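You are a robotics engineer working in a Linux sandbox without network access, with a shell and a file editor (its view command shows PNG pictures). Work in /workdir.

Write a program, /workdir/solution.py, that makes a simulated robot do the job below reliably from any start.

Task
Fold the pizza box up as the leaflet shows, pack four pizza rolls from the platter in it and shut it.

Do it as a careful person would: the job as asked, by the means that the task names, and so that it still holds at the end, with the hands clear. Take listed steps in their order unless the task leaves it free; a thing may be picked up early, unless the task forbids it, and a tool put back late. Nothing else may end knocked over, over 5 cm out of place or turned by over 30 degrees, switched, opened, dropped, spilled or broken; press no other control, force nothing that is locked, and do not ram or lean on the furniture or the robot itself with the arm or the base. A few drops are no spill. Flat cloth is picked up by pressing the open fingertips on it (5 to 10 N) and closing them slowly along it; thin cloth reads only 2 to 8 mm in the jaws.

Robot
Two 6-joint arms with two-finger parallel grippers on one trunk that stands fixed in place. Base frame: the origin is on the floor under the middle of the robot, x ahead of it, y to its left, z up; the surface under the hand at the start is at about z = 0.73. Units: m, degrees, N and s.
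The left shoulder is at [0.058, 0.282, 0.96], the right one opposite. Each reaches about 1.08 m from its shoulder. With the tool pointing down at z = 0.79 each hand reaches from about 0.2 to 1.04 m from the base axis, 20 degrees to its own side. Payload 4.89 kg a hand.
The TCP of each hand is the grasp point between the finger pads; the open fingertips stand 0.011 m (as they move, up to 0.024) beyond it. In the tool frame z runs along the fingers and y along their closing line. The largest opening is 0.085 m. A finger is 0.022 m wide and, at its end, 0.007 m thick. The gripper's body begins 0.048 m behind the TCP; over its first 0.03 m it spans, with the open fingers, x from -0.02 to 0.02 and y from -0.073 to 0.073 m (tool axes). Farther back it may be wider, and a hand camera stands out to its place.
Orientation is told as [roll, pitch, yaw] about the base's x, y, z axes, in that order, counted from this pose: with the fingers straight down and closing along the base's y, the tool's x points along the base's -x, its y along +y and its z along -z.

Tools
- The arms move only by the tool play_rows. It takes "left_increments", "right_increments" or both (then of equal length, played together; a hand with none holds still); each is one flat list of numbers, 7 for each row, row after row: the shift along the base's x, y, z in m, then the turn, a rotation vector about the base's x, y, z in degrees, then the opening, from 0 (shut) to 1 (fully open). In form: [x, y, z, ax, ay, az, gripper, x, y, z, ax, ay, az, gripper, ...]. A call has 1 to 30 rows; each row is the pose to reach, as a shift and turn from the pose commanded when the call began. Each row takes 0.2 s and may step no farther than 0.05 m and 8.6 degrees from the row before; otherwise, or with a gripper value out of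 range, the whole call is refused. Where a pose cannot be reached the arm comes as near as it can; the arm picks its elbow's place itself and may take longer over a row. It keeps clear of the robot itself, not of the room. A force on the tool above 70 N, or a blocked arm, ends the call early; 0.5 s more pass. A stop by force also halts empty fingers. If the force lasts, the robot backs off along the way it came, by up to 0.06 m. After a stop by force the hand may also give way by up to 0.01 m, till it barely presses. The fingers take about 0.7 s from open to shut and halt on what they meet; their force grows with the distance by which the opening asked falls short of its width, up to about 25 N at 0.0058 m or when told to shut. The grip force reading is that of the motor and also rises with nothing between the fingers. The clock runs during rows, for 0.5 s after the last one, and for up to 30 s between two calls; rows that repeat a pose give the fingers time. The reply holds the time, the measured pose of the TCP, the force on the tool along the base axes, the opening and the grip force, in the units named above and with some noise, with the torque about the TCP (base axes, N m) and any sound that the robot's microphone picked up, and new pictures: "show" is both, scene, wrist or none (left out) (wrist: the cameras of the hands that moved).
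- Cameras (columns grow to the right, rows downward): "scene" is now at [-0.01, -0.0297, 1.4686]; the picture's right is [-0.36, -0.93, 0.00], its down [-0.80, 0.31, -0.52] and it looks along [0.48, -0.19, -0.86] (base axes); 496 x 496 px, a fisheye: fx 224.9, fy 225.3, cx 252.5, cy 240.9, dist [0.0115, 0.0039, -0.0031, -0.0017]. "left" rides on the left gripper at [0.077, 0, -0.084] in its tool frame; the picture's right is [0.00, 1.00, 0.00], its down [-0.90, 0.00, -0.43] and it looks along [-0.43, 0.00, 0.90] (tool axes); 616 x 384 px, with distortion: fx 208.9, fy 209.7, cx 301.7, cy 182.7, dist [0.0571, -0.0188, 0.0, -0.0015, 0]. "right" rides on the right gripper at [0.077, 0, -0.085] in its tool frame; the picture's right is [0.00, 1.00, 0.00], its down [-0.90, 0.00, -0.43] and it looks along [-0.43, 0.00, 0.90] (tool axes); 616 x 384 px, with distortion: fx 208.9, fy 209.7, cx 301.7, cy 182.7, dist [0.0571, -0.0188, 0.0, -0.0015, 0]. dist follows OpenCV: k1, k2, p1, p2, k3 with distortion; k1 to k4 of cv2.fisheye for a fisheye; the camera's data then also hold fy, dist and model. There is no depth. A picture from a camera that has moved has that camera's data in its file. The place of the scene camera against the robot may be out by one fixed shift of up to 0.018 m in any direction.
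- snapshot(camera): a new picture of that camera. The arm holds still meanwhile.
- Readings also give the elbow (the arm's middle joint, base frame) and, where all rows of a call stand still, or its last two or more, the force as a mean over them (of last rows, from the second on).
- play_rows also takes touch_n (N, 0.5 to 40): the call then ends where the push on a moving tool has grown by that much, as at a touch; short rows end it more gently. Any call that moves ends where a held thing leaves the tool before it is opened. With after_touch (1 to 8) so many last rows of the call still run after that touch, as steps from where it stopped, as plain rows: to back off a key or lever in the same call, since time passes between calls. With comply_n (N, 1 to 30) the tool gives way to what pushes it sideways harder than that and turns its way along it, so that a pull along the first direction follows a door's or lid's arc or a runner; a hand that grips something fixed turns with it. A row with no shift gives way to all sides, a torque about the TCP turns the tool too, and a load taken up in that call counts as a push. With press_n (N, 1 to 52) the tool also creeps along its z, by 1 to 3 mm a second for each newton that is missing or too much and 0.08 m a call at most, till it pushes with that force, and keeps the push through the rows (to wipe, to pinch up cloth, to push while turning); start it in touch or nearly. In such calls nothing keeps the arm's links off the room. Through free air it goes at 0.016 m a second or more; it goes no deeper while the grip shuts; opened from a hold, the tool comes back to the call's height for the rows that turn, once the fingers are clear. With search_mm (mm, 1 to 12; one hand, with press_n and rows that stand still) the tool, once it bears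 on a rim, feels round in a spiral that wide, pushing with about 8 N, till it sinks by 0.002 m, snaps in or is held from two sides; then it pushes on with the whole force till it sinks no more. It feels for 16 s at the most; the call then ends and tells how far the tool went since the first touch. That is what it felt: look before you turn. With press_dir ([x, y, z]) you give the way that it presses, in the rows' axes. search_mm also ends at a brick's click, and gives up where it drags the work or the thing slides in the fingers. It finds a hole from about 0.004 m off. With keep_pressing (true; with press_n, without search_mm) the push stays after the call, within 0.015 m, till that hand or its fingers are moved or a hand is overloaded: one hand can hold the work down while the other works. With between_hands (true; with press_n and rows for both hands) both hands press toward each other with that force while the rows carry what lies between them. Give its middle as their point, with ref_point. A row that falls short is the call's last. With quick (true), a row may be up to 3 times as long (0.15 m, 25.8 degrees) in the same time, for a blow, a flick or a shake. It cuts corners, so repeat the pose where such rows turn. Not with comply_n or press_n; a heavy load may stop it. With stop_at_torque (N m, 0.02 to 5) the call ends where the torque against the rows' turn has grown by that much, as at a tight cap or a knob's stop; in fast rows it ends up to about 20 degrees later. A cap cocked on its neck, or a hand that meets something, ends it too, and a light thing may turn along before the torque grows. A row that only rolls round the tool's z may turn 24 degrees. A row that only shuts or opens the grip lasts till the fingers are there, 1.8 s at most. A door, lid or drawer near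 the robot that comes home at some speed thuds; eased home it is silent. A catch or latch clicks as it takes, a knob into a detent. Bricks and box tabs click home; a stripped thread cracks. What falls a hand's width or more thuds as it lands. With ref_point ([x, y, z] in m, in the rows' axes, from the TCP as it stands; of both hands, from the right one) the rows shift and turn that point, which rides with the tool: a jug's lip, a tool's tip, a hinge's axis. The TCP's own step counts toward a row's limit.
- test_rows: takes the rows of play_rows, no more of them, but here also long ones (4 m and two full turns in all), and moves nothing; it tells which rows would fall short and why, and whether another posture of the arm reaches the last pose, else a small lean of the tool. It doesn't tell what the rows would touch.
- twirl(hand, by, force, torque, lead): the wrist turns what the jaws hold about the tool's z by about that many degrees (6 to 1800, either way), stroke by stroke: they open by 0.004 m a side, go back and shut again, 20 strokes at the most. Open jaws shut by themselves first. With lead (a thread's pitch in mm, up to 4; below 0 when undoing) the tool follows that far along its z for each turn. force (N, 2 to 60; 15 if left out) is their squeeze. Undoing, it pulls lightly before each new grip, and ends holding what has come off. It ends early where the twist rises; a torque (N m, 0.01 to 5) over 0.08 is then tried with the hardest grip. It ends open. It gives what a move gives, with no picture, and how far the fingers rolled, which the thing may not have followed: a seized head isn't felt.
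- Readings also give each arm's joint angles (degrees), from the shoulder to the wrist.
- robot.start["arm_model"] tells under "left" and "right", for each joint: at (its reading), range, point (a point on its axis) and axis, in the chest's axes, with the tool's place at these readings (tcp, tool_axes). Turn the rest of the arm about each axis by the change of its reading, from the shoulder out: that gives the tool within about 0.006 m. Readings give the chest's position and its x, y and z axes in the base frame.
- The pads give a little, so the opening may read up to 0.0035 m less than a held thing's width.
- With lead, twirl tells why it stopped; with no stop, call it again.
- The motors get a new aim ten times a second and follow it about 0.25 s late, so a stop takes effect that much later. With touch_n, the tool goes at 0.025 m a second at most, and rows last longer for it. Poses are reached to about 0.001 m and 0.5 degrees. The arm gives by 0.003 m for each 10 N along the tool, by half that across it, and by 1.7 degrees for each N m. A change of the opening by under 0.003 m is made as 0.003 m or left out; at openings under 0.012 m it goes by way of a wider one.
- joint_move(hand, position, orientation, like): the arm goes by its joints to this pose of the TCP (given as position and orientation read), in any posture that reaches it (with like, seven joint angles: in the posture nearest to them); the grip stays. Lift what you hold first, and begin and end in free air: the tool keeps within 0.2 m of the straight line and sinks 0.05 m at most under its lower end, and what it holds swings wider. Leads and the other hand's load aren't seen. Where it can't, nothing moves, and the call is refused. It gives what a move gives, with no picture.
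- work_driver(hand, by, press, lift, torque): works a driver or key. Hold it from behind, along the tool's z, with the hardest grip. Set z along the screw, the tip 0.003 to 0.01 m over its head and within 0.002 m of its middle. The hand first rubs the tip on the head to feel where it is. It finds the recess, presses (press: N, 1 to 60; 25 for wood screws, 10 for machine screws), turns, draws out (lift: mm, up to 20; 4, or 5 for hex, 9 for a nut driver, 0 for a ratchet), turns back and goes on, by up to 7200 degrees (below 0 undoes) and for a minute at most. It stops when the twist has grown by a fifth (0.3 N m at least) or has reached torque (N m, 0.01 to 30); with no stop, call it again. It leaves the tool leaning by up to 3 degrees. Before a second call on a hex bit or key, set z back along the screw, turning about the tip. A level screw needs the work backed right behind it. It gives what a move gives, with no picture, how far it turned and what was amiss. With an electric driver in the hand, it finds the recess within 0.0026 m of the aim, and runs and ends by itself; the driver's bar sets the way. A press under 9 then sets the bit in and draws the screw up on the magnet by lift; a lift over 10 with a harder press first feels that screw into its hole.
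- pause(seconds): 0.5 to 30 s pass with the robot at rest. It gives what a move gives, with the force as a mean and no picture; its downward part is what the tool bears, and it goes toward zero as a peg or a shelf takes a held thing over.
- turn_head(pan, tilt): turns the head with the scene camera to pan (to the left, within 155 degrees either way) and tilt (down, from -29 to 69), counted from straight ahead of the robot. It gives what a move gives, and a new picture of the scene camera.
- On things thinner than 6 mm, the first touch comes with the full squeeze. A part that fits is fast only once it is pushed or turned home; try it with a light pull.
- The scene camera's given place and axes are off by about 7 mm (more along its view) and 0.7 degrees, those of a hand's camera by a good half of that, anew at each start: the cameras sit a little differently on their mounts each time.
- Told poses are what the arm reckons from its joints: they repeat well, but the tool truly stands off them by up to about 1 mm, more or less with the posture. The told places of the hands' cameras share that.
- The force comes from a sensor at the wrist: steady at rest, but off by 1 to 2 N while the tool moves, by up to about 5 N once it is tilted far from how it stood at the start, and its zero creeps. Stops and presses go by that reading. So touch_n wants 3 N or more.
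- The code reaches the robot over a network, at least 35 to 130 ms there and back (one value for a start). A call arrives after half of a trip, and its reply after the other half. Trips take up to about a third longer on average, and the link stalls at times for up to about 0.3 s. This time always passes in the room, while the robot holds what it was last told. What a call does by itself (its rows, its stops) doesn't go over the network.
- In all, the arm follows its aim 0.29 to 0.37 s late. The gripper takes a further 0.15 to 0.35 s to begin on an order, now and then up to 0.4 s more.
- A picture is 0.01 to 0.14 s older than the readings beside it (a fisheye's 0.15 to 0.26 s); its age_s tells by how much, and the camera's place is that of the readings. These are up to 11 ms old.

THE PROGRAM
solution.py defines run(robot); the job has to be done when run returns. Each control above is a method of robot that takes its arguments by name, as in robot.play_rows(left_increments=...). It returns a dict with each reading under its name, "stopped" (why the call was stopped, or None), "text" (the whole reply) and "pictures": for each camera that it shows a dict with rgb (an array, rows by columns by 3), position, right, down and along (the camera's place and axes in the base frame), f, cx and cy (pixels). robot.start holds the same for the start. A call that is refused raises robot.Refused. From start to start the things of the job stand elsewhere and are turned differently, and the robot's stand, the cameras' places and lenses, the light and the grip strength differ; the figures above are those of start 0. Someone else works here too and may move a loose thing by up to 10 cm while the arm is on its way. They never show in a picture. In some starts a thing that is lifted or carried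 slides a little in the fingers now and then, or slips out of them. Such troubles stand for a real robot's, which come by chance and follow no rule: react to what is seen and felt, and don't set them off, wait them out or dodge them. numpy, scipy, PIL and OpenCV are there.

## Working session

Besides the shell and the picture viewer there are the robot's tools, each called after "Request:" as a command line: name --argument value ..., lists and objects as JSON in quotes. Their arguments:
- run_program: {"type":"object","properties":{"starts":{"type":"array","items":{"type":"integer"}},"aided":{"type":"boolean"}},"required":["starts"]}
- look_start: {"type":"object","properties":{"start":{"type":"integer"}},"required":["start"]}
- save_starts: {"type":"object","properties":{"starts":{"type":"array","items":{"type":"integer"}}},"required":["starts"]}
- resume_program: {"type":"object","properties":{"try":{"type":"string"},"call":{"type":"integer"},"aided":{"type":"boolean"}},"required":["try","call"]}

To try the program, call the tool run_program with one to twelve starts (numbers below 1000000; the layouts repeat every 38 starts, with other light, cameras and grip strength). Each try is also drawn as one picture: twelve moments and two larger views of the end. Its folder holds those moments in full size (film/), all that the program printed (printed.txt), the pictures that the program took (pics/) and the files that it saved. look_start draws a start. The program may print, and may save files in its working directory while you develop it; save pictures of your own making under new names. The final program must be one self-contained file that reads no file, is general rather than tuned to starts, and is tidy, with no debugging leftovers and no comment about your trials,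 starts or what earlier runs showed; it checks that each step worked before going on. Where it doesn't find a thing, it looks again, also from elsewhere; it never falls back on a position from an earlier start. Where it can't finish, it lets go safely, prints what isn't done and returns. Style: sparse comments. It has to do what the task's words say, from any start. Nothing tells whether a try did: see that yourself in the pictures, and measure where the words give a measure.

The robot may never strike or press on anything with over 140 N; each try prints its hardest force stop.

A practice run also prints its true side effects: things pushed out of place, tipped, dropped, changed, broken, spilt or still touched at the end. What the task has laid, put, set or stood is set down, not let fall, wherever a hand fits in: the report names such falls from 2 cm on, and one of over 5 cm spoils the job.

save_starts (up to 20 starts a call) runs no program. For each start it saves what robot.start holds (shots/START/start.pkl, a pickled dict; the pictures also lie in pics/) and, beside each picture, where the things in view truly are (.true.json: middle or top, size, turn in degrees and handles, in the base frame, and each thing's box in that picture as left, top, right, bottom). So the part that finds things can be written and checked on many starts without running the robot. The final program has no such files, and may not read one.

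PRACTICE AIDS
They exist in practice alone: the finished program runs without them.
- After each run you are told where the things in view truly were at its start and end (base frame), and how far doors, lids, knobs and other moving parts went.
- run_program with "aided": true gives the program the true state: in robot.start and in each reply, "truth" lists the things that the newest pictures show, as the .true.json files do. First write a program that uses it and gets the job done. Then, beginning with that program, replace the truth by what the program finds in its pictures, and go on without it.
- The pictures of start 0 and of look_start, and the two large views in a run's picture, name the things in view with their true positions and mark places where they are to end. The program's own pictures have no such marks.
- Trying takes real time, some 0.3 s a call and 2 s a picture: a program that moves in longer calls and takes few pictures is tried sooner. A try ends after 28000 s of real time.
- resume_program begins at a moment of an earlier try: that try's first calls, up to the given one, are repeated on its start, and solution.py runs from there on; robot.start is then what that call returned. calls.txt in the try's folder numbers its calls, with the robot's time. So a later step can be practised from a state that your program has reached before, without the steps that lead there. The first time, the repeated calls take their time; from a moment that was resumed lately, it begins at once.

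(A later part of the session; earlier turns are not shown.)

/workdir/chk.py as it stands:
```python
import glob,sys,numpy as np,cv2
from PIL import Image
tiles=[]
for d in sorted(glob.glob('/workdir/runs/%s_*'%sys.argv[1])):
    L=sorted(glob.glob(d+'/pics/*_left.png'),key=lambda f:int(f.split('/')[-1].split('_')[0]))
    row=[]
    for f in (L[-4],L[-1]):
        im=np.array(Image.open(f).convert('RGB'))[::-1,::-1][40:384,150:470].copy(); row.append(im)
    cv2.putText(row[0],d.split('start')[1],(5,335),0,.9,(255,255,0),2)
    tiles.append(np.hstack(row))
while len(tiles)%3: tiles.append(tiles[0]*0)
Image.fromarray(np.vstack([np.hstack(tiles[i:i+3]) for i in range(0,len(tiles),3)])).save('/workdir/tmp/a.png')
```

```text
truly, at the start (base frame, m): pizza box middle [0.686, -0.208, 0.731], turned 139.0 degrees; pizza roll middle [0.883, 0.066, 0.745], turned 17.0 degrees; pizza box inside top [0.685, -0.21, 0.733], turned 139.0 degrees; pizza roll middle [0.929, 0.137, 0.745], turned 87.0 degrees; pizza roll middle [1.006, 0.087, 0.745], turned -53.0 degrees; pizza roll middle [0.961, 0.017, 0.745], turned -123.0 degrees; pizza box back wall middle [0.609, -0.297, 0.731], turned to -0.0 degrees (shut 90.0, open 0.0); pizza box left side middle [0.771, -0.282, 0.731], turned to 0.0 degrees (shut 90.0, open 0.0); pizza box left back ear middle [0.694, -0.37, 0.731], turned to 0.0 degrees (shut 90.0, open 0.0); pizza box right side middle [0.602, -0.135, 0.731], turned to 0.0 degrees (shut 90.0, open 0.0); pizza box right back ear middle [0.525, -0.223, 0.731], turned to 0.0 degrees (shut 90.0, open 0.0); pizza box front wall middle [0.763, -0.12, 0.731], turned to -0.0 degrees (shut 90.0, open 0.0); pizza box lid middle [0.536, -0.381, 0.731], turned to 0.0 degrees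 (shut 90.0, open 0.0); pizza box left front ear middle [0.848, -0.193, 0.731], turned to -0.0 degrees (shut 90.0, open 0.0); pizza box leaflet middle [0.952, -0.315, 0.863], turned -141.0 degrees; pizza box left lid wing middle [0.611, -0.451, 0.731], turned to 0.0 degrees (shut 90.0, open 0.0)
truly, at the end (base frame, m): pizza box wall top middle [0.68, 0.001, 0.783], turned to 80.7 degrees (shut 90.0, open 0.0); pizza box back wall middle [0.586, -0.152, 0.757], turned to 90.4 degrees (shut 90.0, open 0.0); pizza box front wall middle [0.681, 0.004, 0.757], turned to 89.5 degrees (shut 90.0, open 0.0); pizza box inner wall middle [0.678, -0.002, 0.758], turned to 98.4 degrees (shut 90.0, open 0.0); pizza box lid flap middle [0.674, -0.008, 0.759], turned to 102.6 degrees (shut 90.0, open 0.0); pizza box lid middle [0.631, -0.078, 0.781], turned to 90.5 degrees (shut 90.0, open 0.0); pizza box left lid wing middle [0.704, -0.118, 0.761], turned to 87.9 degrees (shut 90.0, open 0.0); pizza box right lid wing middle [0.562, -0.032, 0.761], turned to 87.9 degrees (shut 90.0, open 0.0); pizza box left side middle [0.708, -0.119, 0.757], turned to 89.5 degrees (shut 90.0, open 0.0); pizza box right side middle [0.56, -0.029, 0.757], turned to 89.7 degrees (shut 90.0, open 0.0); platter middle [0.945, 0.077, 0.735], turned 57.0 degrees; pizza box leaflet middle [0.964, -0.312, 0.863], turned -141.0 degrees
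truly, parts that move: pizza box back wall turns from 90 (shut) to 0 (open) degrees: -0 at the start, -0.1 to 90.5 on the way, 90.4 at the end; pizza box left side turns from 90 (shut) to 0 (open) degrees: 0 at the start, 0 to 147.9 on the way, 89.5 at the end; pizza box left back ear turns from 90 (shut) to 0 (open) degrees: 0 at the start, -32.6 to 151.6 on the way, 90 at the end; pizza box right side turns from 90 (shut) to 0 (open) degrees: 0 at the start, 0 to 148.5 on the way, 89.7 at the end; pizza box right back ear turns from 90 (shut) to 0 (open) degrees: 0 at the start, -35 to 150.1 on the way, 90 at the end; pizza box front wall turns from 90 (shut) to 0 (open) degrees: -0 at the start, -0 to 90.5 on the way, 89.5 at the end; pizza box lid turns from 90 (shut) to 0 (open) degrees: 0 at the start, -1.5 to 90.5 on the way, 90.5 at the end; pizza box left front ear turns from 90 (shut) to 0 (open) degrees: -0 at the start, -32.6 to 152.4 on the way, 89.6 at the end
raise the right side: the card slipped off the finger
The box is folded, packed and shut.

start 274: the program ran to its end; ended at 649 s after 328 calls; force stops 0; side effects: none; picture: runs/065_start274/film.png
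truly, at the start (base frame, m): pizza box middle [0.627, -0.113, 0.731], turned 120.0 degrees; pizza roll middle [0.91, 0.061, 0.745], turned -112.0 degrees; pizza box inside top [0.625, -0.113, 0.733], turned 120.0 degrees; pizza roll middle [0.825, 0.096, 0.745], turned 28.0 degrees; pizza roll middle [0.856, 0.173, 0.745], turned 98.0 degrees; pizza roll middle [0.942, 0.139, 0.745], turned -42.0 degrees; pizza box left back ear middle [0.581, -0.268, 0.731], turned to 0.0 degrees (shut 90.0, open 0.0); pizza box back wall middle [0.525, -0.171, 0.731], turned to -0.0 degrees (shut 90.0, open 0.0); pizza box left side middle [0.682, -0.21, 0.731], turned to -0.0 degrees (shut 90.0, open 0.0); pizza box left lid wing middle [0.475, -0.316, 0.731], turned to 0.0 degrees (shut 90.0, open 0.0); pizza box lid middle [0.427, -0.226, 0.731], turned to 0.0 degrees (shut 90.0, open 0.0); pizza box right back ear middle [0.47, -0.073, 0.731], turned to 0.0 degrees (shut 90.0, open 0.0); pizza box right side middle [0.571, -0.015, 0.731], turned to -0.0 degrees (shut 90.0, open 0.0); pizza box left front ear middle [0.784, -0.152, 0.731], turned to -0.0 degrees (shut 90.0, open 0.0); pizza box front wall middle [0.729, -0.055, 0.731], turned to -0.0 degrees (shut 90.0, open 0.0); pizza box wall top middle [0.754, -0.04, 0.731], turned to -0.0 degrees (shut 90.0, open 0.0)
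truly, at the end (base frame, m): pizza box wall top middle [0.677, -0.005, 0.783], turned to 81.5 degrees (shut 90.0, open 0.0); pizza box back wall middle [0.587, -0.161, 0.757], turned to 90.5 degrees (shut 90.0, open 0.0); pizza box front wall middle [0.679, -0.002, 0.757], turned to 89.5 degrees (shut 90.0, open 0.0); pizza box inner wall middle [0.675, -0.008, 0.758], turned to 97.6 degrees (shut 90.0, open 0.0); pizza box lid middle [0.63, -0.085, 0.781], turned to 90.4 degrees (shut 90.0, open 0.0); pizza box left lid wing middle [0.704, -0.124, 0.761], turned to 88.0 degrees (shut 90.0, open 0.0); pizza box right side middle [0.558, -0.038, 0.757], turned to 89.3 degrees (shut 90.0, open 0.0); pizza box left side middle [0.708, -0.125, 0.757], turned to 90.1 degrees (shut 90.0, open 0.0); platter middle [0.883, 0.117, 0.735], turned 68.0 degrees; pizza box leaflet middle [0.966, -0.374, 0.863], turned -148.0 degrees
truly, parts that move: pizza box left back ear turns from 90 (shut) to 0 (open) degrees: 0 at the start, -28.1 to 151.8 on the way, 90 at the end; pizza box back wall turns from 90 (shut) to 0 (open) degrees: -0 at the start, -0 to 90.5 on the way, 90.5 at the end; pizza box left side turns from 90 (shut) to 0 (open) degrees: -0 at the start, -0 to 146.9 on the way, 90.1 at the end; pizza box left lid wing turns from 90 (shut) to 0 (open) degrees: 0 at the start, 0 to 113 on the way, 88 at the end; pizza box lid turns from 90 (shut) to 0 (open) degrees: 0 at the start, -1.1 to 90.4 on the way, 90.4 at the end; pizza box right back ear turns from 90 (shut) to 0 (open) degrees: 0 at the start, -29 to 150.7 on the way, 90 at the end; pizza box right side turns from 90 (shut) to 0 (open) degrees: -0 at the start, -0 to 147.1 on the way, 89.3 at the end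; pizza box left front ear turns from 90 (shut) to 0 (open) degrees: -0 at the start, -28.2 to 150.2 on the way, 89.6 at the end
The box is folded, packed and shut.

start 276: the program ran to its end; ended at 655 s after 327 calls; force stops 0; side effects: none; picture: runs/065_start276/film.png
truly, at the start (base frame, m): pizza box middle [0.742, -0.091, 0.731], turned 116.0 degrees; pizza roll middle [1.022, 0.228, 0.745], turned -41.0 degrees; pizza box inside top [0.74, -0.091, 0.733], turned 116.0 degrees; pizza roll middle [0.962, 0.159, 0.745], turned 99.0 degrees; pizza roll middle [0.898, 0.214, 0.745], turned 169.0 degrees; pizza roll middle [0.959, 0.283, 0.745], turned 29.0 degrees; pizza box left back ear middle [0.687, -0.243, 0.731], turned to 0.0 degrees (shut 90.0, open 0.0); pizza box back wall middle [0.637, -0.143, 0.731], turned to -0.0 degrees (shut 90.0, open 0.0); pizza box left lid wing middle [0.579, -0.285, 0.731], turned to 0.0 degrees (shut 90.0, open 0.0); pizza box left side middle [0.792, -0.191, 0.731], turned to 0.0 degrees (shut 90.0, open 0.0); pizza box lid middle [0.536, -0.192, 0.731], turned to 0.0 degrees (shut 90.0, open 0.0); pizza box right back ear middle [0.587, -0.042, 0.731], turned to 0.0 degrees (shut 90.0, open 0.0); pizza box right lid wing middle [0.488, -0.103, 0.731], turned to 0.0 degrees (shut 90.0, open 0.0); pizza box right side middle [0.692, 0.01, 0.731], turned to 0.0 degrees (shut 90.0, open 0.0); pizza box left front ear middle [0.897, -0.139, 0.731], turned to -0.0 degrees (shut 90.0, open 0.0); pizza box lid flap middle [0.44, -0.24, 0.731], turned to 0.0 degrees (shut 90.0, open 0.0)
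truly, at the end (base frame, m): pizza box wall top middle [0.691, -0.001, 0.783], turned to 81.4 degrees (shut 90.0, open 0.0); pizza box back wall middle [0.6, -0.156, 0.757], turned to 90.5 degrees (shut 90.0, open 0.0); pizza box front wall middle [0.692, 0.002, 0.757], turned to 89.5 degrees (shut 90.0, open 0.0); pizza box inner wall middle [0.689, -0.004, 0.758], turned to 97.7 degrees (shut 90.0, open 0.0); pizza box lid flap middle [0.685, -0.011, 0.76], turned to 102.6 degrees (shut 90.0, open 0.0); pizza box lid middle [0.644, -0.081, 0.781], turned to 90.3 degrees (shut 90.0, open 0.0); pizza box left lid wing middle [0.717, -0.121, 0.761], turned to 88.0 degrees (shut 90.0, open 0.0); pizza box right side middle [0.571, -0.034, 0.757], turned to 90.2 degrees (shut 90.0, open 0.0); pizza box left side middle [0.721, -0.121, 0.757], turned to 90.0 degrees (shut 90.0, open 0.0); platter middle [0.96, 0.221, 0.735], turned 139.0 degrees; pizza box leaflet middle [1.032, -0.218, 0.863], turned -123.0 degrees
truly, parts that move: pizza box left back ear turns from 90 (shut) to 0 (open) degrees: 0 at the start, -27.9 to 153.1 on the way, 90 at the end; pizza box back wall turns from 90 (shut) to 0 (open) degrees: -0 at the start, -0.1 to 90.5 on the way, 90.5 at the end; pizza box left lid wing turns from 90 (shut) to 0 (open) degrees: 0 at the start, 0 to 113.1 on the way, 88 at the end; pizza box left side turns from 90 (shut) to 0 (open) degrees: 0 at the start, 0 to 146.8 on the way, 90 at the end; pizza box lid turns from 90 (shut) to 0 (open) degrees: 0 at the start, -1.3 to 90.3 on the way, 90.3 at the end; pizza box right back ear turns from 90 (shut) to 0 (open) degrees: 0 at the start, -36.1 to 149.8 on the way, 90 at the end; pizza box right lid wing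 turns from 90 (shut) to 0 (open) degrees: 0 at the start, 0 to 115.4 on the way, 88 at the end; pizza box right side turns from 90 (shut) to 0 (open) degrees: 0 at the start, 0 to 148.7 on the way, 90.2 at the end
The box is folded, packed and shut.

start 277: the program ran to its end; ended at 670 s after 341 calls; force stops 0; side effects: none; picture: runs/065_start277/film.png
truly, at the start (base frame, m): pizza box middle [0.69, -0.25, 0.731], turned 142.0 degrees; pizza roll middle [0.774, 0.049, 0.745], turned 106.0 degrees; pizza box inside top [0.688, -0.251, 0.733], turned 142.0 degrees; pizza roll middle [0.842, 0.099, 0.745], turned 36.0 degrees; pizza roll middle [0.896, 0.025, 0.745], turned 176.0 degrees; pizza roll middle [0.828, -0.025, 0.745], turned -114.0 degrees; pizza box back wall middle [0.617, -0.342, 0.731], turned to -0.0 degrees (shut 90.0, open 0.0); pizza box right side middle [0.601, -0.18, 0.731], turned to 0.0 degrees (shut 90.0, open 0.0); pizza box right back ear middle [0.529, -0.273, 0.731], turned to 0.0 degrees (shut 90.0, open 0.0); pizza box left side middle [0.778, -0.319, 0.731], turned to 0.0 degrees (shut 90.0, open 0.0); pizza box left back ear middle [0.706, -0.41, 0.731], turned to 0.0 degrees (shut 90.0, open 0.0); pizza box front wall middle [0.762, -0.157, 0.731], turned to -0.0 degrees (shut 90.0, open 0.0); pizza box lid middle [0.548, -0.43, 0.731], turned to 0.0 degrees (shut 90.0, open 0.0); pizza box right front ear middle [0.674, -0.088, 0.731], turned to -0.0 degrees (shut 90.0, open 0.0); pizza box wall top middle [0.78, -0.134, 0.731], turned to -0.0 degrees (shut 90.0, open 0.0); pizza box right lid wing middle [0.466, -0.37, 0.731], turned to 0.0 degrees (shut 90.0, open 0.0)
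truly, at the end (base frame, m): pizza box wall top middle [0.715, -0.046, 0.783], turned to 81.4 degrees (shut 90.0, open 0.0); pizza box front wall middle [0.716, -0.044, 0.757], turned to 89.5 degrees (shut 90.0, open 0.0); pizza box back wall middle [0.614, -0.195, 0.757], turned to 90.5 degrees (shut 90.0, open 0.0); pizza box inner wall middle [0.712, -0.05, 0.758], turned to 97.7 degrees (shut 90.0, open 0.0); pizza box lid flap middle [0.708, -0.056, 0.759], turned to 102.5 degrees (shut 90.0, open 0.0); pizza box lid middle [0.663, -0.123, 0.781], turned to 90.5 degrees (shut 90.0, open 0.0); pizza box right lid wing middle [0.596, -0.075, 0.761], turned to 88.0 degrees (shut 90.0, open 0.0); pizza box left lid wing middle [0.733, -0.167, 0.761], turned to 87.9 degrees (shut 90.0, open 0.0); platter middle [0.835, 0.037, 0.735], turned -144.0 degrees; pizza box right side middle [0.593, -0.071, 0.757], turned to 90.0 degrees (shut 90.0, open 0.0); pizza box left side middle [0.737, -0.168, 0.757], turned to 89.8 degrees (shut 90.0, open 0.0); pizza box leaflet middle [0.999, -0.387, 0.863], turned -116.0 degrees
truly, parts that move: pizza box back wall turns from 90 (shut) to 0 (open) degrees: -0 at the start, -0.1 to 90.5 on the way, 90.5 at the end; pizza box right side turns from 90 (shut) to 0 (open) degrees: 0 at the start, 0 to 149.2 on the way, 90 at the end; pizza box right back ear turns from 90 (shut) to 0 (open) degrees: 0 at the start, -38.2 to 153 on the way, 90 at the end; pizza box left side turns from 90 (shut) to 0 (open) degrees: 0 at the start, 0 to 146.8 on the way, 89.8 at the end; pizza box left back ear turns from 90 (shut) to 0 (open) degrees: 0 at the start, -27.9 to 151.2 on the way, 90 at the end; pizza box front wall turns from 90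 (shut) to 0 (open) degrees: -0 at the start, -0 to 89.9 on the way, 89.5 at the end; pizza box lid turns from 90 (shut) to 0 (open) degrees: 0 at the start, -1.2 to 90.5 on the way, 90.5 at the end; pizza box right front ear turns from 90 (shut) to 0 (open) degrees: -0 at the start, -38.2 to 153 on the way, 89.6 at the end
The box is folded, packed and shut.

start 279: the program ran to its end; ended at 717 s after 355 calls; force stops 0; side effects: none; picture: runs/065_start279/film.png
truly, at the start (base frame, m): pizza box middle [0.632, -0.299, 0.731], turned 123.0 degrees; pizza roll middle [0.827, -0.013, 0.745], turned 118.0 degrees; pizza box inside top [0.631, -0.3, 0.733], turned 123.0 degrees; pizza roll middle [0.896, -0.074, 0.745], turned -102.0 degrees; pizza roll middle [0.951, -0.011, 0.745], turned -172.0 degrees; pizza roll middle [0.883, 0.05, 0.745], turned 48.0 degrees; pizza box back wall middle [0.534, -0.363, 0.731], turned to -0.0 degrees (shut 90.0, open 0.0); pizza box right back ear middle [0.473, -0.269, 0.731], turned to 0.0 degrees (shut 90.0, open 0.0); pizza box lid middle [0.44, -0.424, 0.731], turned to 0.0 degrees (shut 90.0, open 0.0); pizza box right lid wing middle [0.382, -0.34, 0.731], turned to 0.0 degrees (shut 90.0, open 0.0); pizza box right side middle [0.571, -0.205, 0.731], turned to 0.0 degrees (shut 90.0, open 0.0); pizza box left back ear middle [0.595, -0.457, 0.731], turned to 0.0 degrees (shut 90.0, open 0.0); pizza box left lid wing middle [0.493, -0.511, 0.731], turned to 0.0 degrees (shut 90.0, open 0.0); pizza box left side middle [0.693, -0.393, 0.731], turned to 0.0 degrees (shut 90.0, open 0.0); pizza box lid flap middle [0.35, -0.483, 0.731], turned to 0.0 degrees (shut 90.0, open 0.0); pizza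 box front wall middle [0.731, -0.236, 0.731], turned to -0.0 degrees (shut 90.0, open 0.0)
truly, at the end (base frame, m): pizza box wall top middle [0.699, -0.028, 0.783], turned to 81.3 degrees (shut 90.0, open 0.0); pizza box front wall middle [0.701, -0.025, 0.757], turned to 89.5 degrees (shut 90.0, open 0.0); pizza box inner wall middle [0.697, -0.031, 0.758], turned to 97.8 degrees (shut 90.0, open 0.0); pizza box back wall middle [0.604, -0.181, 0.757], turned to 90.5 degrees (shut 90.0, open 0.0); pizza box lid middle [0.65, -0.107, 0.781], turned to 90.6 degrees (shut 90.0, open 0.0); pizza box right lid wing middle [0.581, -0.061, 0.761], turned to 88.0 degrees (shut 90.0, open 0.0); pizza box left lid wing middle [0.722, -0.148, 0.761], turned to 88.0 degrees (shut 90.0, open 0.0); pizza box left side middle [0.726, -0.149, 0.757], turned to 90.0 degrees (shut 90.0, open 0.0); pizza box right side middle [0.579, -0.057, 0.757], turned to 90.0 degrees (shut 90.0, open 0.0); platter middle [0.889, -0.012, 0.735], turned -132.0 degrees; pizza box leaflet middle [0.922, -0.49, 0.863], turned -156.0 degrees
truly, parts that move: pizza box back wall turns from 90 (shut) to 0 (open) degrees: -0 at the start, -0 to 90.5 on the way, 90.5 at the end; pizza box right back ear turns from 90 (shut) to 0 (open) degrees: 0 at the start, -31.7 to 152.1 on the way, 90 at the end; pizza box lid turns from 90 (shut) to 0 (open) degrees: 0 at the start, -1.2 to 90.6 on the way, 90.6 at the end; pizza box right lid wing turns from 90 (shut) to 0 (open) degrees: 0 at the start, 0 to 109.9 on the way, 88 at the end; pizza box right side turns from 90 (shut) to 0 (open) degrees: 0 at the start, 0 to 147.7 on the way, 90 at the end; pizza box left back ear turns from 90 (shut)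 to 0 (open) degrees: 0 at the start, -37.8 to 150.4 on the way, 90 at the end; pizza box left lid wing turns from 90 (shut) to 0 (open) degrees: 0 at the start, 0 to 116 on the way, 88 at the end; pizza box left side turns from 90 (shut) to 0 (open) degrees: 0 at the start, 0 to 149.2 on the way, 90 at the end
a roll has slipped out of the fingers
The box is folded, packed and shut.

start 280: the program ran to its end; ended at 669 s after 326 calls; force stops 0; side effects: none; picture: runs/065_start280/film.png
truly, at the start (base frame, m): pizza box middle [0.648, -0.134, 0.731], turned 96.0 degrees; pizza roll middle [0.907, 0.156, 0.745], turned 78.0 degrees; pizza box inside top [0.647, -0.134, 0.733], turned 96.0 degrees; pizza roll middle [0.889, 0.074, 0.745], turned 148.0 degrees; pizza roll middle [0.979, 0.054, 0.745], turned -72.0 degrees; pizza roll middle [0.997, 0.136, 0.745], turned -142.0 degrees; pizza box left side middle [0.66, -0.245, 0.731], turned to -0.0 degrees (shut 90.0, open 0.0); pizza box left front ear middle [0.777, -0.233, 0.731], turned to -0.0 degrees (shut 90.0, open 0.0); pizza box leaflet middle [0.923, -0.284, 0.863], turned -129.0 degrees; pizza box front wall middle [0.765, -0.122, 0.731], turned to -0.0 degrees (shut 90.0, open 0.0); pizza box left back ear middle [0.544, -0.257, 0.731], turned to 0.0 degrees (shut 90.0, open 0.0); pizza box wall top middle [0.794, -0.119, 0.731], turned to -0.0 degrees (shut 90.0, open 0.0); pizza box inner wall middle [0.822, -0.116, 0.731], turned to -0.0 degrees (shut 90.0, open 0.0); pizza box back wall middle [0.532, -0.146, 0.731], turned to -0.0 degrees (shut 90.0, open 0.0); pizza box right side middle [0.637, -0.022, 0.731], turned to 0.0 degrees (shut 90.0, open 0.0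); pizza box right front ear middle [0.754, -0.01, 0.731], turned to -0.0 degrees (shut 90.0, open 0.0)
truly, at the end (base frame, m): pizza box wall top middle [0.656, 0.043, 0.783], turned to 81.2 degrees (shut 90.0, open 0.0); pizza box back wall middle [0.572, -0.116, 0.757], turned to 90.5 degrees (shut 90.0, open 0.0); pizza box front wall middle [0.658, 0.046, 0.757], turned to 89.5 degrees (shut 90.0, open 0.0); pizza box inner wall middle [0.655, 0.04, 0.758], turned to 97.9 degrees (shut 90.0, open 0.0); pizza box lid flap middle [0.651, 0.033, 0.76], turned to 102.6 degrees (shut 90.0, open 0.0); pizza box lid middle [0.613, -0.039, 0.781], turned to 90.4 degrees (shut 90.0, open 0.0); pizza box right lid wing middle [0.541, 0.002, 0.761], turned to 88.0 degrees (shut 90.0, open 0.0); pizza box left lid wing middle [0.687, -0.075, 0.761], turned to 87.9 degrees (shut 90.0, open 0.0); pizza box right side middle [0.539, 0.005, 0.757], turned to 90.0 degrees (shut 90.0, open 0.0); pizza box left side middle [0.692, -0.076, 0.757], turned to 89.8 degrees (shut 90.0, open 0.0); platter middle [0.943, 0.105, 0.735], turned -102.0 degrees; pizza box leaflet middle [0.923, -0.284, 0.863], turned -129.0 degrees
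truly, parts that move: pizza box left side turns from 90 (shut) to 0 (open) degrees: -0 at the start, -0 to 146.7 on the way, 89.8 at the end; pizza box left front ear turns from 90 (shut) to 0 (open) degrees: -0 at the start, -27.9 to 152 on the way, 89.6 at the end; pizza box front wall turns from 90 (shut) to 0 (open) degrees: -0 at the start, -0 to 89.9 on the way, 89.5 at the end; pizza box left back ear turns from 90 (shut) to 0 (open) degrees: 0 at the start, -27.9 to 151.2 on the way, 90 at the end; pizza box wall top turns from 90 (shut) to 0 (open) degrees: -0 at the start, -0 to 148.3 on the way, 81.2 at the end; pizza box inner wall turns from 90 (shut) to 0 (open) degrees: -0 at the start, -1.6 to 108.7 on the way, 97.9 at the end; pizza box back wall turns from 90 (shut) to 0 (open) degrees: -0 at the start, -0.1 to 90.5 on the way, 90.5 at the end; pizza box right side turns from 90 (shut) to 0 (open) degrees: 0 at the start, 0 to 151.2 on the way, 90 at the end
The box is folded, packed and shut.

start 282: the program ran to its end; ended at 711 s after 349 calls; force stops 0; side effects: none; picture: runs/065_start282/film.png
truly, at the start (base frame, m): pizza box middle [0.668, -0.235, 0.731], turned 120.0 degrees; pizza roll middle [0.976, 0.012, 0.745], turned 179.0 degrees; pizza box inside top [0.667, -0.236, 0.733], turned 120.0 degrees; pizza roll middle [0.911, -0.041, 0.745], turned -111.0 degrees; pizza roll middle [0.918, 0.083, 0.745], turned 39.0 degrees; pizza roll middle [0.853, 0.03, 0.745], turned 109.0 degrees; pizza box left back ear middle [0.624, -0.391, 0.731], turned to 0.0 degrees (shut 90.0, open 0.0); pizza box left side middle [0.725, -0.332, 0.731], turned to 0.0 degrees (shut 90.0, open 0.0); pizza box back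 wall middle [0.567, -0.295, 0.731], turned to -0.0 degrees (shut 90.0, open 0.0); pizza box leaflet middle [0.897, -0.39, 0.863], turned -129.0 degrees; pizza box left lid wing middle [0.519, -0.441, 0.731], turned to 0.0 degrees (shut 90.0, open 0.0); pizza box lid middle [0.47, -0.351, 0.731], turned to 0.0 degrees (shut 90.0, open 0.0); pizza box left front ear middle [0.826, -0.272, 0.731], turned to -0.0 degrees (shut 90.0, open 0.0); pizza box right back ear middle [0.511, -0.198, 0.731], turned to 0.0 degrees (shut 90.0, open 0.0); pizza box front wall middle [0.769, -0.176, 0.731], turned to -0.0 degrees (shut 90.0, open 0.0); pizza box right side middle [0.611, -0.139, 0.731], turned to 0.0 degrees (shut 90.0, open 0.0)
truly, at the end (base frame, m): pizza box wall top middle [0.673, -0.038, 0.783], turned to 80.8 degrees (shut 90.0, open 0.0); pizza box front wall middle [0.675, -0.036, 0.757], turned to 89.5 degrees (shut 90.0, open 0.0); pizza box inner wall middle [0.671, -0.042, 0.758], turned to 98.3 degrees (shut 90.0, open 0.0); pizza box back wall middle [0.573, -0.188, 0.757], turned to 90.5 degrees (shut 90.0, open 0.0); pizza box lid middle [0.622, -0.116, 0.781], turned to 90.7 degrees (shut 90.0, open 0.0); pizza box left lid wing middle [0.692, -0.159, 0.761], turned to 87.9 degrees (shut 90.0, open 0.0); pizza box right lid wing middle [0.554, -0.067, 0.761], turned to 87.9 degrees (shut 90.0, open 0.0); pizza box right side middle [0.552, -0.064, 0.757], turned to 89.3 degrees (shut 90.0, open 0.0); pizza box left side middle [0.696, -0.16, 0.757], turned to 89.3 degrees (shut 90.0, open 0.0); platter middle [0.915, 0.021, 0.735], turned -141.0 degrees; pizza box leaflet middle [0.897, -0.39, 0.863], turned -129.0 degrees
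truly, parts that move: pizza box left back ear turns from 90 (shut) to 0 (open) degrees: 0 at the start, -27.9 to 152 on the way, 90 at the end; pizza box left side turns from 90 (shut) to 0 (open) degrees: 0 at the start, 0 to 146.7 on the way, 89.3 at the end; pizza box back wall turns from 90 (shut) to 0 (open) degrees: -0 at the start, -0 to 90.5 on the way, 90.5 at the end; pizza box left lid wing turns from 90 (shut) to 0 (open) degrees: 0 at the start, 0 to 111.9 on the way, 87.9 at the end; pizza box lid turns from 90 (shut) to 0 (open) degrees: 0 at the start, -1.1 to 90.7 on the way, 90.7 at the end; pizza box left front ear turns from 90 (shut) to 0 (open) degrees: -0 at the start, -27.9 to 150.6 on the way, 89.6 at the end; pizza box right back ear turns from 90 (shut) to 0 (open) degrees: 0 at the start, -32.1 to 150.6 on the way, 90 at the end; pizza box front wall turns from 90 (shut) to 0 (open) degrees: -0 at the start, -0 to 90.6 on the way, 89.5 at the end
The box is folded, packed and shut.

start 283: the program ran to its end; ended at 674 s after 343 calls; force stops 0; side effects: none; picture: runs/065_start283/film.png
truly, at the start (base frame, m): pizza box middle [0.605, -0.105, 0.731], turned 154.0 degrees; pizza roll middle [0.87, 0.222, 0.745], turned 54.0 degrees; pizza box inside top [0.604, -0.106, 0.733], turned 154.0 degrees; pizza roll middle [0.831, 0.104, 0.745], turned -156.0 degrees; pizza roll middle [0.908, 0.138, 0.745], turned -86.0 degrees; pizza roll middle [0.794, 0.188, 0.745], turned -16.0 degrees; pizza box left back ear middle [0.655, -0.258, 0.731], turned to 0.0 degrees (shut 90.0, open 0.0); pizza box back wall middle [0.554, -0.21, 0.731], turned to -0.0 degrees (shut 90.0, open 0.0); pizza box left side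 middle [0.706, -0.153, 0.731], turned to 0.0 degrees (shut 90.0, open 0.0); pizza box left lid wing middle [0.596, -0.359, 0.731], turned to 0.0 degrees (shut 90.0, open 0.0); pizza box lid middle [0.505, -0.311, 0.731], turned to 0.0 degrees (shut 90.0, open 0.0); pizza box right back ear middle [0.453, -0.161, 0.731], turned to 0.0 degrees (shut 90.0, open 0.0); pizza box right side middle [0.503, -0.056, 0.731], turned to 0.0 degrees (shut 90.0, open 0.0); pizza box right lid wing middle [0.412, -0.27, 0.731], turned to 0.0 degrees (shut 90.0, open 0.0); pizza box left front ear middle [0.756, -0.047, 0.731], turned to -0.0 degrees (shut 90.0, open 0.0); pizza box leaflet middle [0.943, -0.246, 0.863], turned -130.0 degrees
truly, at the end (base frame, m): pizza box wall top middle [0.628, 0.049, 0.783], turned to 81.0 degrees (shut 90.0, open 0.0); pizza box front wall middle [0.629, 0.052, 0.757], turned to 89.5 degrees (shut 90.0, open 0.0); pizza box inner wall middle [0.627, 0.046, 0.758], turned to 98.1 degrees (shut 90.0, open 0.0); pizza box back wall middle [0.557, -0.116, 0.757], turned to 90.5 degrees (shut 90.0, open 0.0); pizza box lid flap middle [0.623, 0.039, 0.76], turned to 102.5 degrees (shut 90.0, open 0.0); pizza box lid middle [0.591, -0.036, 0.781], turned to 90.3 degrees (shut 90.0, open 0.0); pizza box left lid wing middle [0.669, -0.066, 0.761], turned to 87.9 degrees (shut 90.0, open 0.0); pizza box right side middle [0.514, 0.002, 0.757], turned to 89.7 degrees (shut 90.0, open 0.0); pizza box left side middle [0.673, -0.066, 0.757], turned to 89.3 degrees (shut 90.0, open 0.0); platter middle [0.851, 0.163, 0.735], turned 24.0 degrees; pizza box leaflet middle [0.943, -0.246, 0.863], turned -130.0 degrees
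truly, parts that move: pizza box left back ear turns from 90 (shut) to 0 (open) degrees: 0 at the start, -27.9 to 151.4 on the way, 90 at the end; pizza box back wall turns from 90 (shut) to 0 (open) degrees: -0 at the start, -0 to 90.5 on the way, 90.5 at the end; pizza box left side turns from 90 (shut) to 0 (open) degrees: 0 at the start, 0 to 146.6 on the way, 89.3 at the end; pizza box left lid wing turns from 90 (shut) to 0 (open) degrees: 0 at the start, 0 to 113.5 on the way, 87.9 at the end; pizza box lid turns from 90 (shut) to 0 (open) degrees: 0 at the start, -1.1 to 90.3 on the way, 90.3 at the end; pizza box right back ear turns from 90 (shut) to 0 (open) degrees: 0 at the start, -38.8 to 150.5 on the way, 90 at the end; pizza box right side turns from 90 (shut) to 0 (open) degrees: 0 at the start, 0 to 149.4 on the way, 89.7 at the end; pizza box right lid wing turns from 90 (shut) to 0 (open) degrees: 0 at the start, 0 to 117 on the way, 87.9 at the end
raise the left side: the card slipped off the finger
The box is folded, packed and shut.

start 284: the program ran to its end; ended at 812 s after 397 calls; force stops 0; side effects: none; picture: runs/065_start284/film.png
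truly, at the start (base frame, m): pizza box middle [0.638, -0.167, 0.731], turned 107.0 degrees; pizza roll middle [0.92, 0.0, 0.745], turned 103.0 degrees; pizza box inside top [0.636, -0.168, 0.733], turned 107.0 degrees; pizza roll middle [0.99, 0.046, 0.745], turned 33.0 degrees; pizza roll middle [1.04, -0.031, 0.745], turned 173.0 degrees; pizza roll middle [0.97, -0.077, 0.745], turned -117.0 degrees; pizza box left side middle [0.67, -0.275, 0.731], turned to -0.0 degrees (shut 90.0, open 0.0); pizza box left front ear middle [0.783, -0.241, 0.731], turned to -0.0 degrees (shut 90.0, open 0.0); pizza box left back ear middle [0.558, -0.308, 0.731], turned to 0.0 degrees (shut 90.0, open 0.0); pizza box leaflet middle [0.987, -0.399, 0.863], turned -132.0 degrees; pizza box front wall middle [0.75, -0.133, 0.731], turned to -0.0 degrees (shut 90.0, open 0.0); pizza box wall top middle [0.778, -0.125, 0.731], turned to -0.0 degrees (shut 90.0, open 0.0); pizza box inner wall middle [0.805, -0.117, 0.731], turned to -0.0 degrees (shut 90.0, open 0.0); pizza box back wall middle [0.526, -0.201, 0.731], turned to -0.0 degrees (shut 90.0, open 0.0); pizza box left lid wing middle [0.445, -0.332, 0.731], turned to 0.0 degrees (shut 90.0, open 0.0); pizza box right side middle [0.606, -0.06, 0.731], turned to -0.0 degrees (shut 90.0, open 0.0)
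truly, at the end (base frame, m): pizza box wall top middle [0.68, -0.047, 0.783], turned to 81.0 degrees (shut 90.0, open 0.0); pizza box front wall middle [0.682, -0.044, 0.757], turned to 89.5 degrees (shut 90.0, open 0.0); pizza box inner wall middle [0.678, -0.05, 0.758], turned to 98.1 degrees (shut 90.0, open 0.0); pizza box back wall middle [0.584, -0.199, 0.757], turned to 90.5 degrees (shut 90.0, open 0.0); pizza box lid middle [0.63, -0.126, 0.781], turned to 90.8 degrees (shut 90.0, open 0.0); pizza box left lid wing middle [0.702, -0.168, 0.761], turned to 87.9 degrees (shut 90.0, open 0.0); pizza box right lid wing middle [0.562, -0.079, 0.761], turned to 87.9 degrees (shut 90.0, open 0.0); pizza box left side middle [0.706, -0.168, 0.757], turned to 89.3 degrees (shut 90.0, open 0.0); pizza box right side middle [0.56, -0.075, 0.757], turned to 89.3 degrees (shut 90.0, open 0.0); platter middle [0.98, -0.016, 0.735], turned -147.0 degrees
truly, parts that move: pizza box left side turns from 90 (shut) to 0 (open) degrees: -0 at the start, -0 to 146.6 on the way, 89.3 at the end; pizza box left front ear turns from 90 (shut) to 0 (open) degrees: -0 at the start, -27.9 to 151.3 on the way, 89.6 at the end; pizza box left back ear turns from 90 (shut) to 0 (open) degrees: 0 at the start, -27.9 to 151.4 on the way, 90 at the end; pizza box front wall turns from 90 (shut) to 0 (open) degrees: -0 at the start, -0 to 90.5 on the way, 89.5 at the end; pizza box wall top turns from 90 (shut) to 0 (open) degrees: -0 at the start, -0 to 150.2 on the way, 81 at the end; pizza box inner wall turns from 90 (shut) to 0 (open) degrees: -0 at the start, -3 to 108.1 on the way, 98.1 at the end; pizza box back wall turns from 90 (shut) to 0 (open) degrees: -0 at the start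, -0.1 to 90.5 on the way, 90.5 at the end; pizza box left lid wing turns from 90 (shut) to 0 (open) degrees: 0 at the start, 0 to 109.6 on the way, 87.9 at the end
The box is folded, packed and shut.
```

```bash
cd /workdir && python3 chk.py 065 && cat runs/065_start279/printed.txt && ls runs/065_start279/pics | tr '\n' ' '
```

```text
a roll has slipped out of the fingers
The box is folded, packed and shut.
000_left.json 000_left.png 000_right.json 000_right.png 000_scene.json 000_scene.png 003_scene.json 003_scene.png 004_left.json 004_left.png 005_right.json 005_right.png 007_left.json 007_left.png 008_right.json 008_right.png 016_left.json 016_left.png 017_right.json 017_right.png 020_left.json 020_left.png 021_right.json 021_right.png 023_left.json 023_left.png 024_right.json 024_right.png 027_left.json 027_left.png 028_right.json 028_right.png 030_left.json 030_left.png 031_right.json 031_right.png 034_left.json 034_left.png 035_right.json 035_right.png 038_left.json 038_left.png 039_right.json 039_right.png 055_left.json 055_left.png 056_right.json 056_right.png 074_left.json 074_left.png 075_right.json 075_right.png 085_left.json 085_left.png 086_right.json 086_right.png 096_left.json 096_left.png 097_right.json 097_right.png 101_left.json 101_left.png 102_right.json 102_right.png 105_left.json 105_left.png 106_right.json 106_right.png 116_left.json 116_left.png 117_right.json 117_right.png 126_left.json 126_left.png 127_right.json 127_right.png 146_left.json 146_left.png 147_right.json 147_right.png 160_left.json 160_left.png 161_right.json 161_right.png 165_left.json 165_left.png 166_right.json 166_right.png 173_left.json 173_left.png 174_right.json 174_right.png 176_left.json 176_left.png 177_right.json 177_right.png 181_left.json 181_left.png 182_right.json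 182_right.png 196_left.json 196_left.png 197_right.json 197_right.png 206_left.json 206_left.png 207_right.json 207_right.png 211_left.json 211_left.png 212_right.json 212_right.png 219_left.json 219_left.png 220_right.json 220_right.png 233_left.json 233_left.png 234_right.json 234_right.png 248_left.json 248_left.png 249_right.json 249_right.png 252_left.json 252_left.png 253_right.json 253_right.png 256_left.json 256_left.png 257_right.json 257_right.png 274_left.json 274_left.png 275_right.json 275_right.png 278_left.json 278_left.png 279_right.json 279_right.png 281_left.json 281_left.png 283_left.json 283_left.png 297_left.json 297_left.png 298_right.json 298_right.png 300_left.json 300_left.png 302_left.json 302_left.png 316_left.json 316_left.png 317_right.json 317_right.png 319_left.json 319_left.png 321_left.json 321_left.png 334_left.json 334_left.png 335_right.json 335_right.png 337_left.json 337_left.png 339_left.json 339_left.png 353_left.json 353_left.png 354_right.json 354_right.png 356_left.json 356_left.png 358_left.json 358_left.png 372_left.json 372_left.png 373_right.json 373_right.png 374_left.json 374_left.png 375_right.json 375_right.png 387_left.json 387_left.png 388_right.json 388_right.png 401_left.json 401_left.png 402_right.json 402_right.png 
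```

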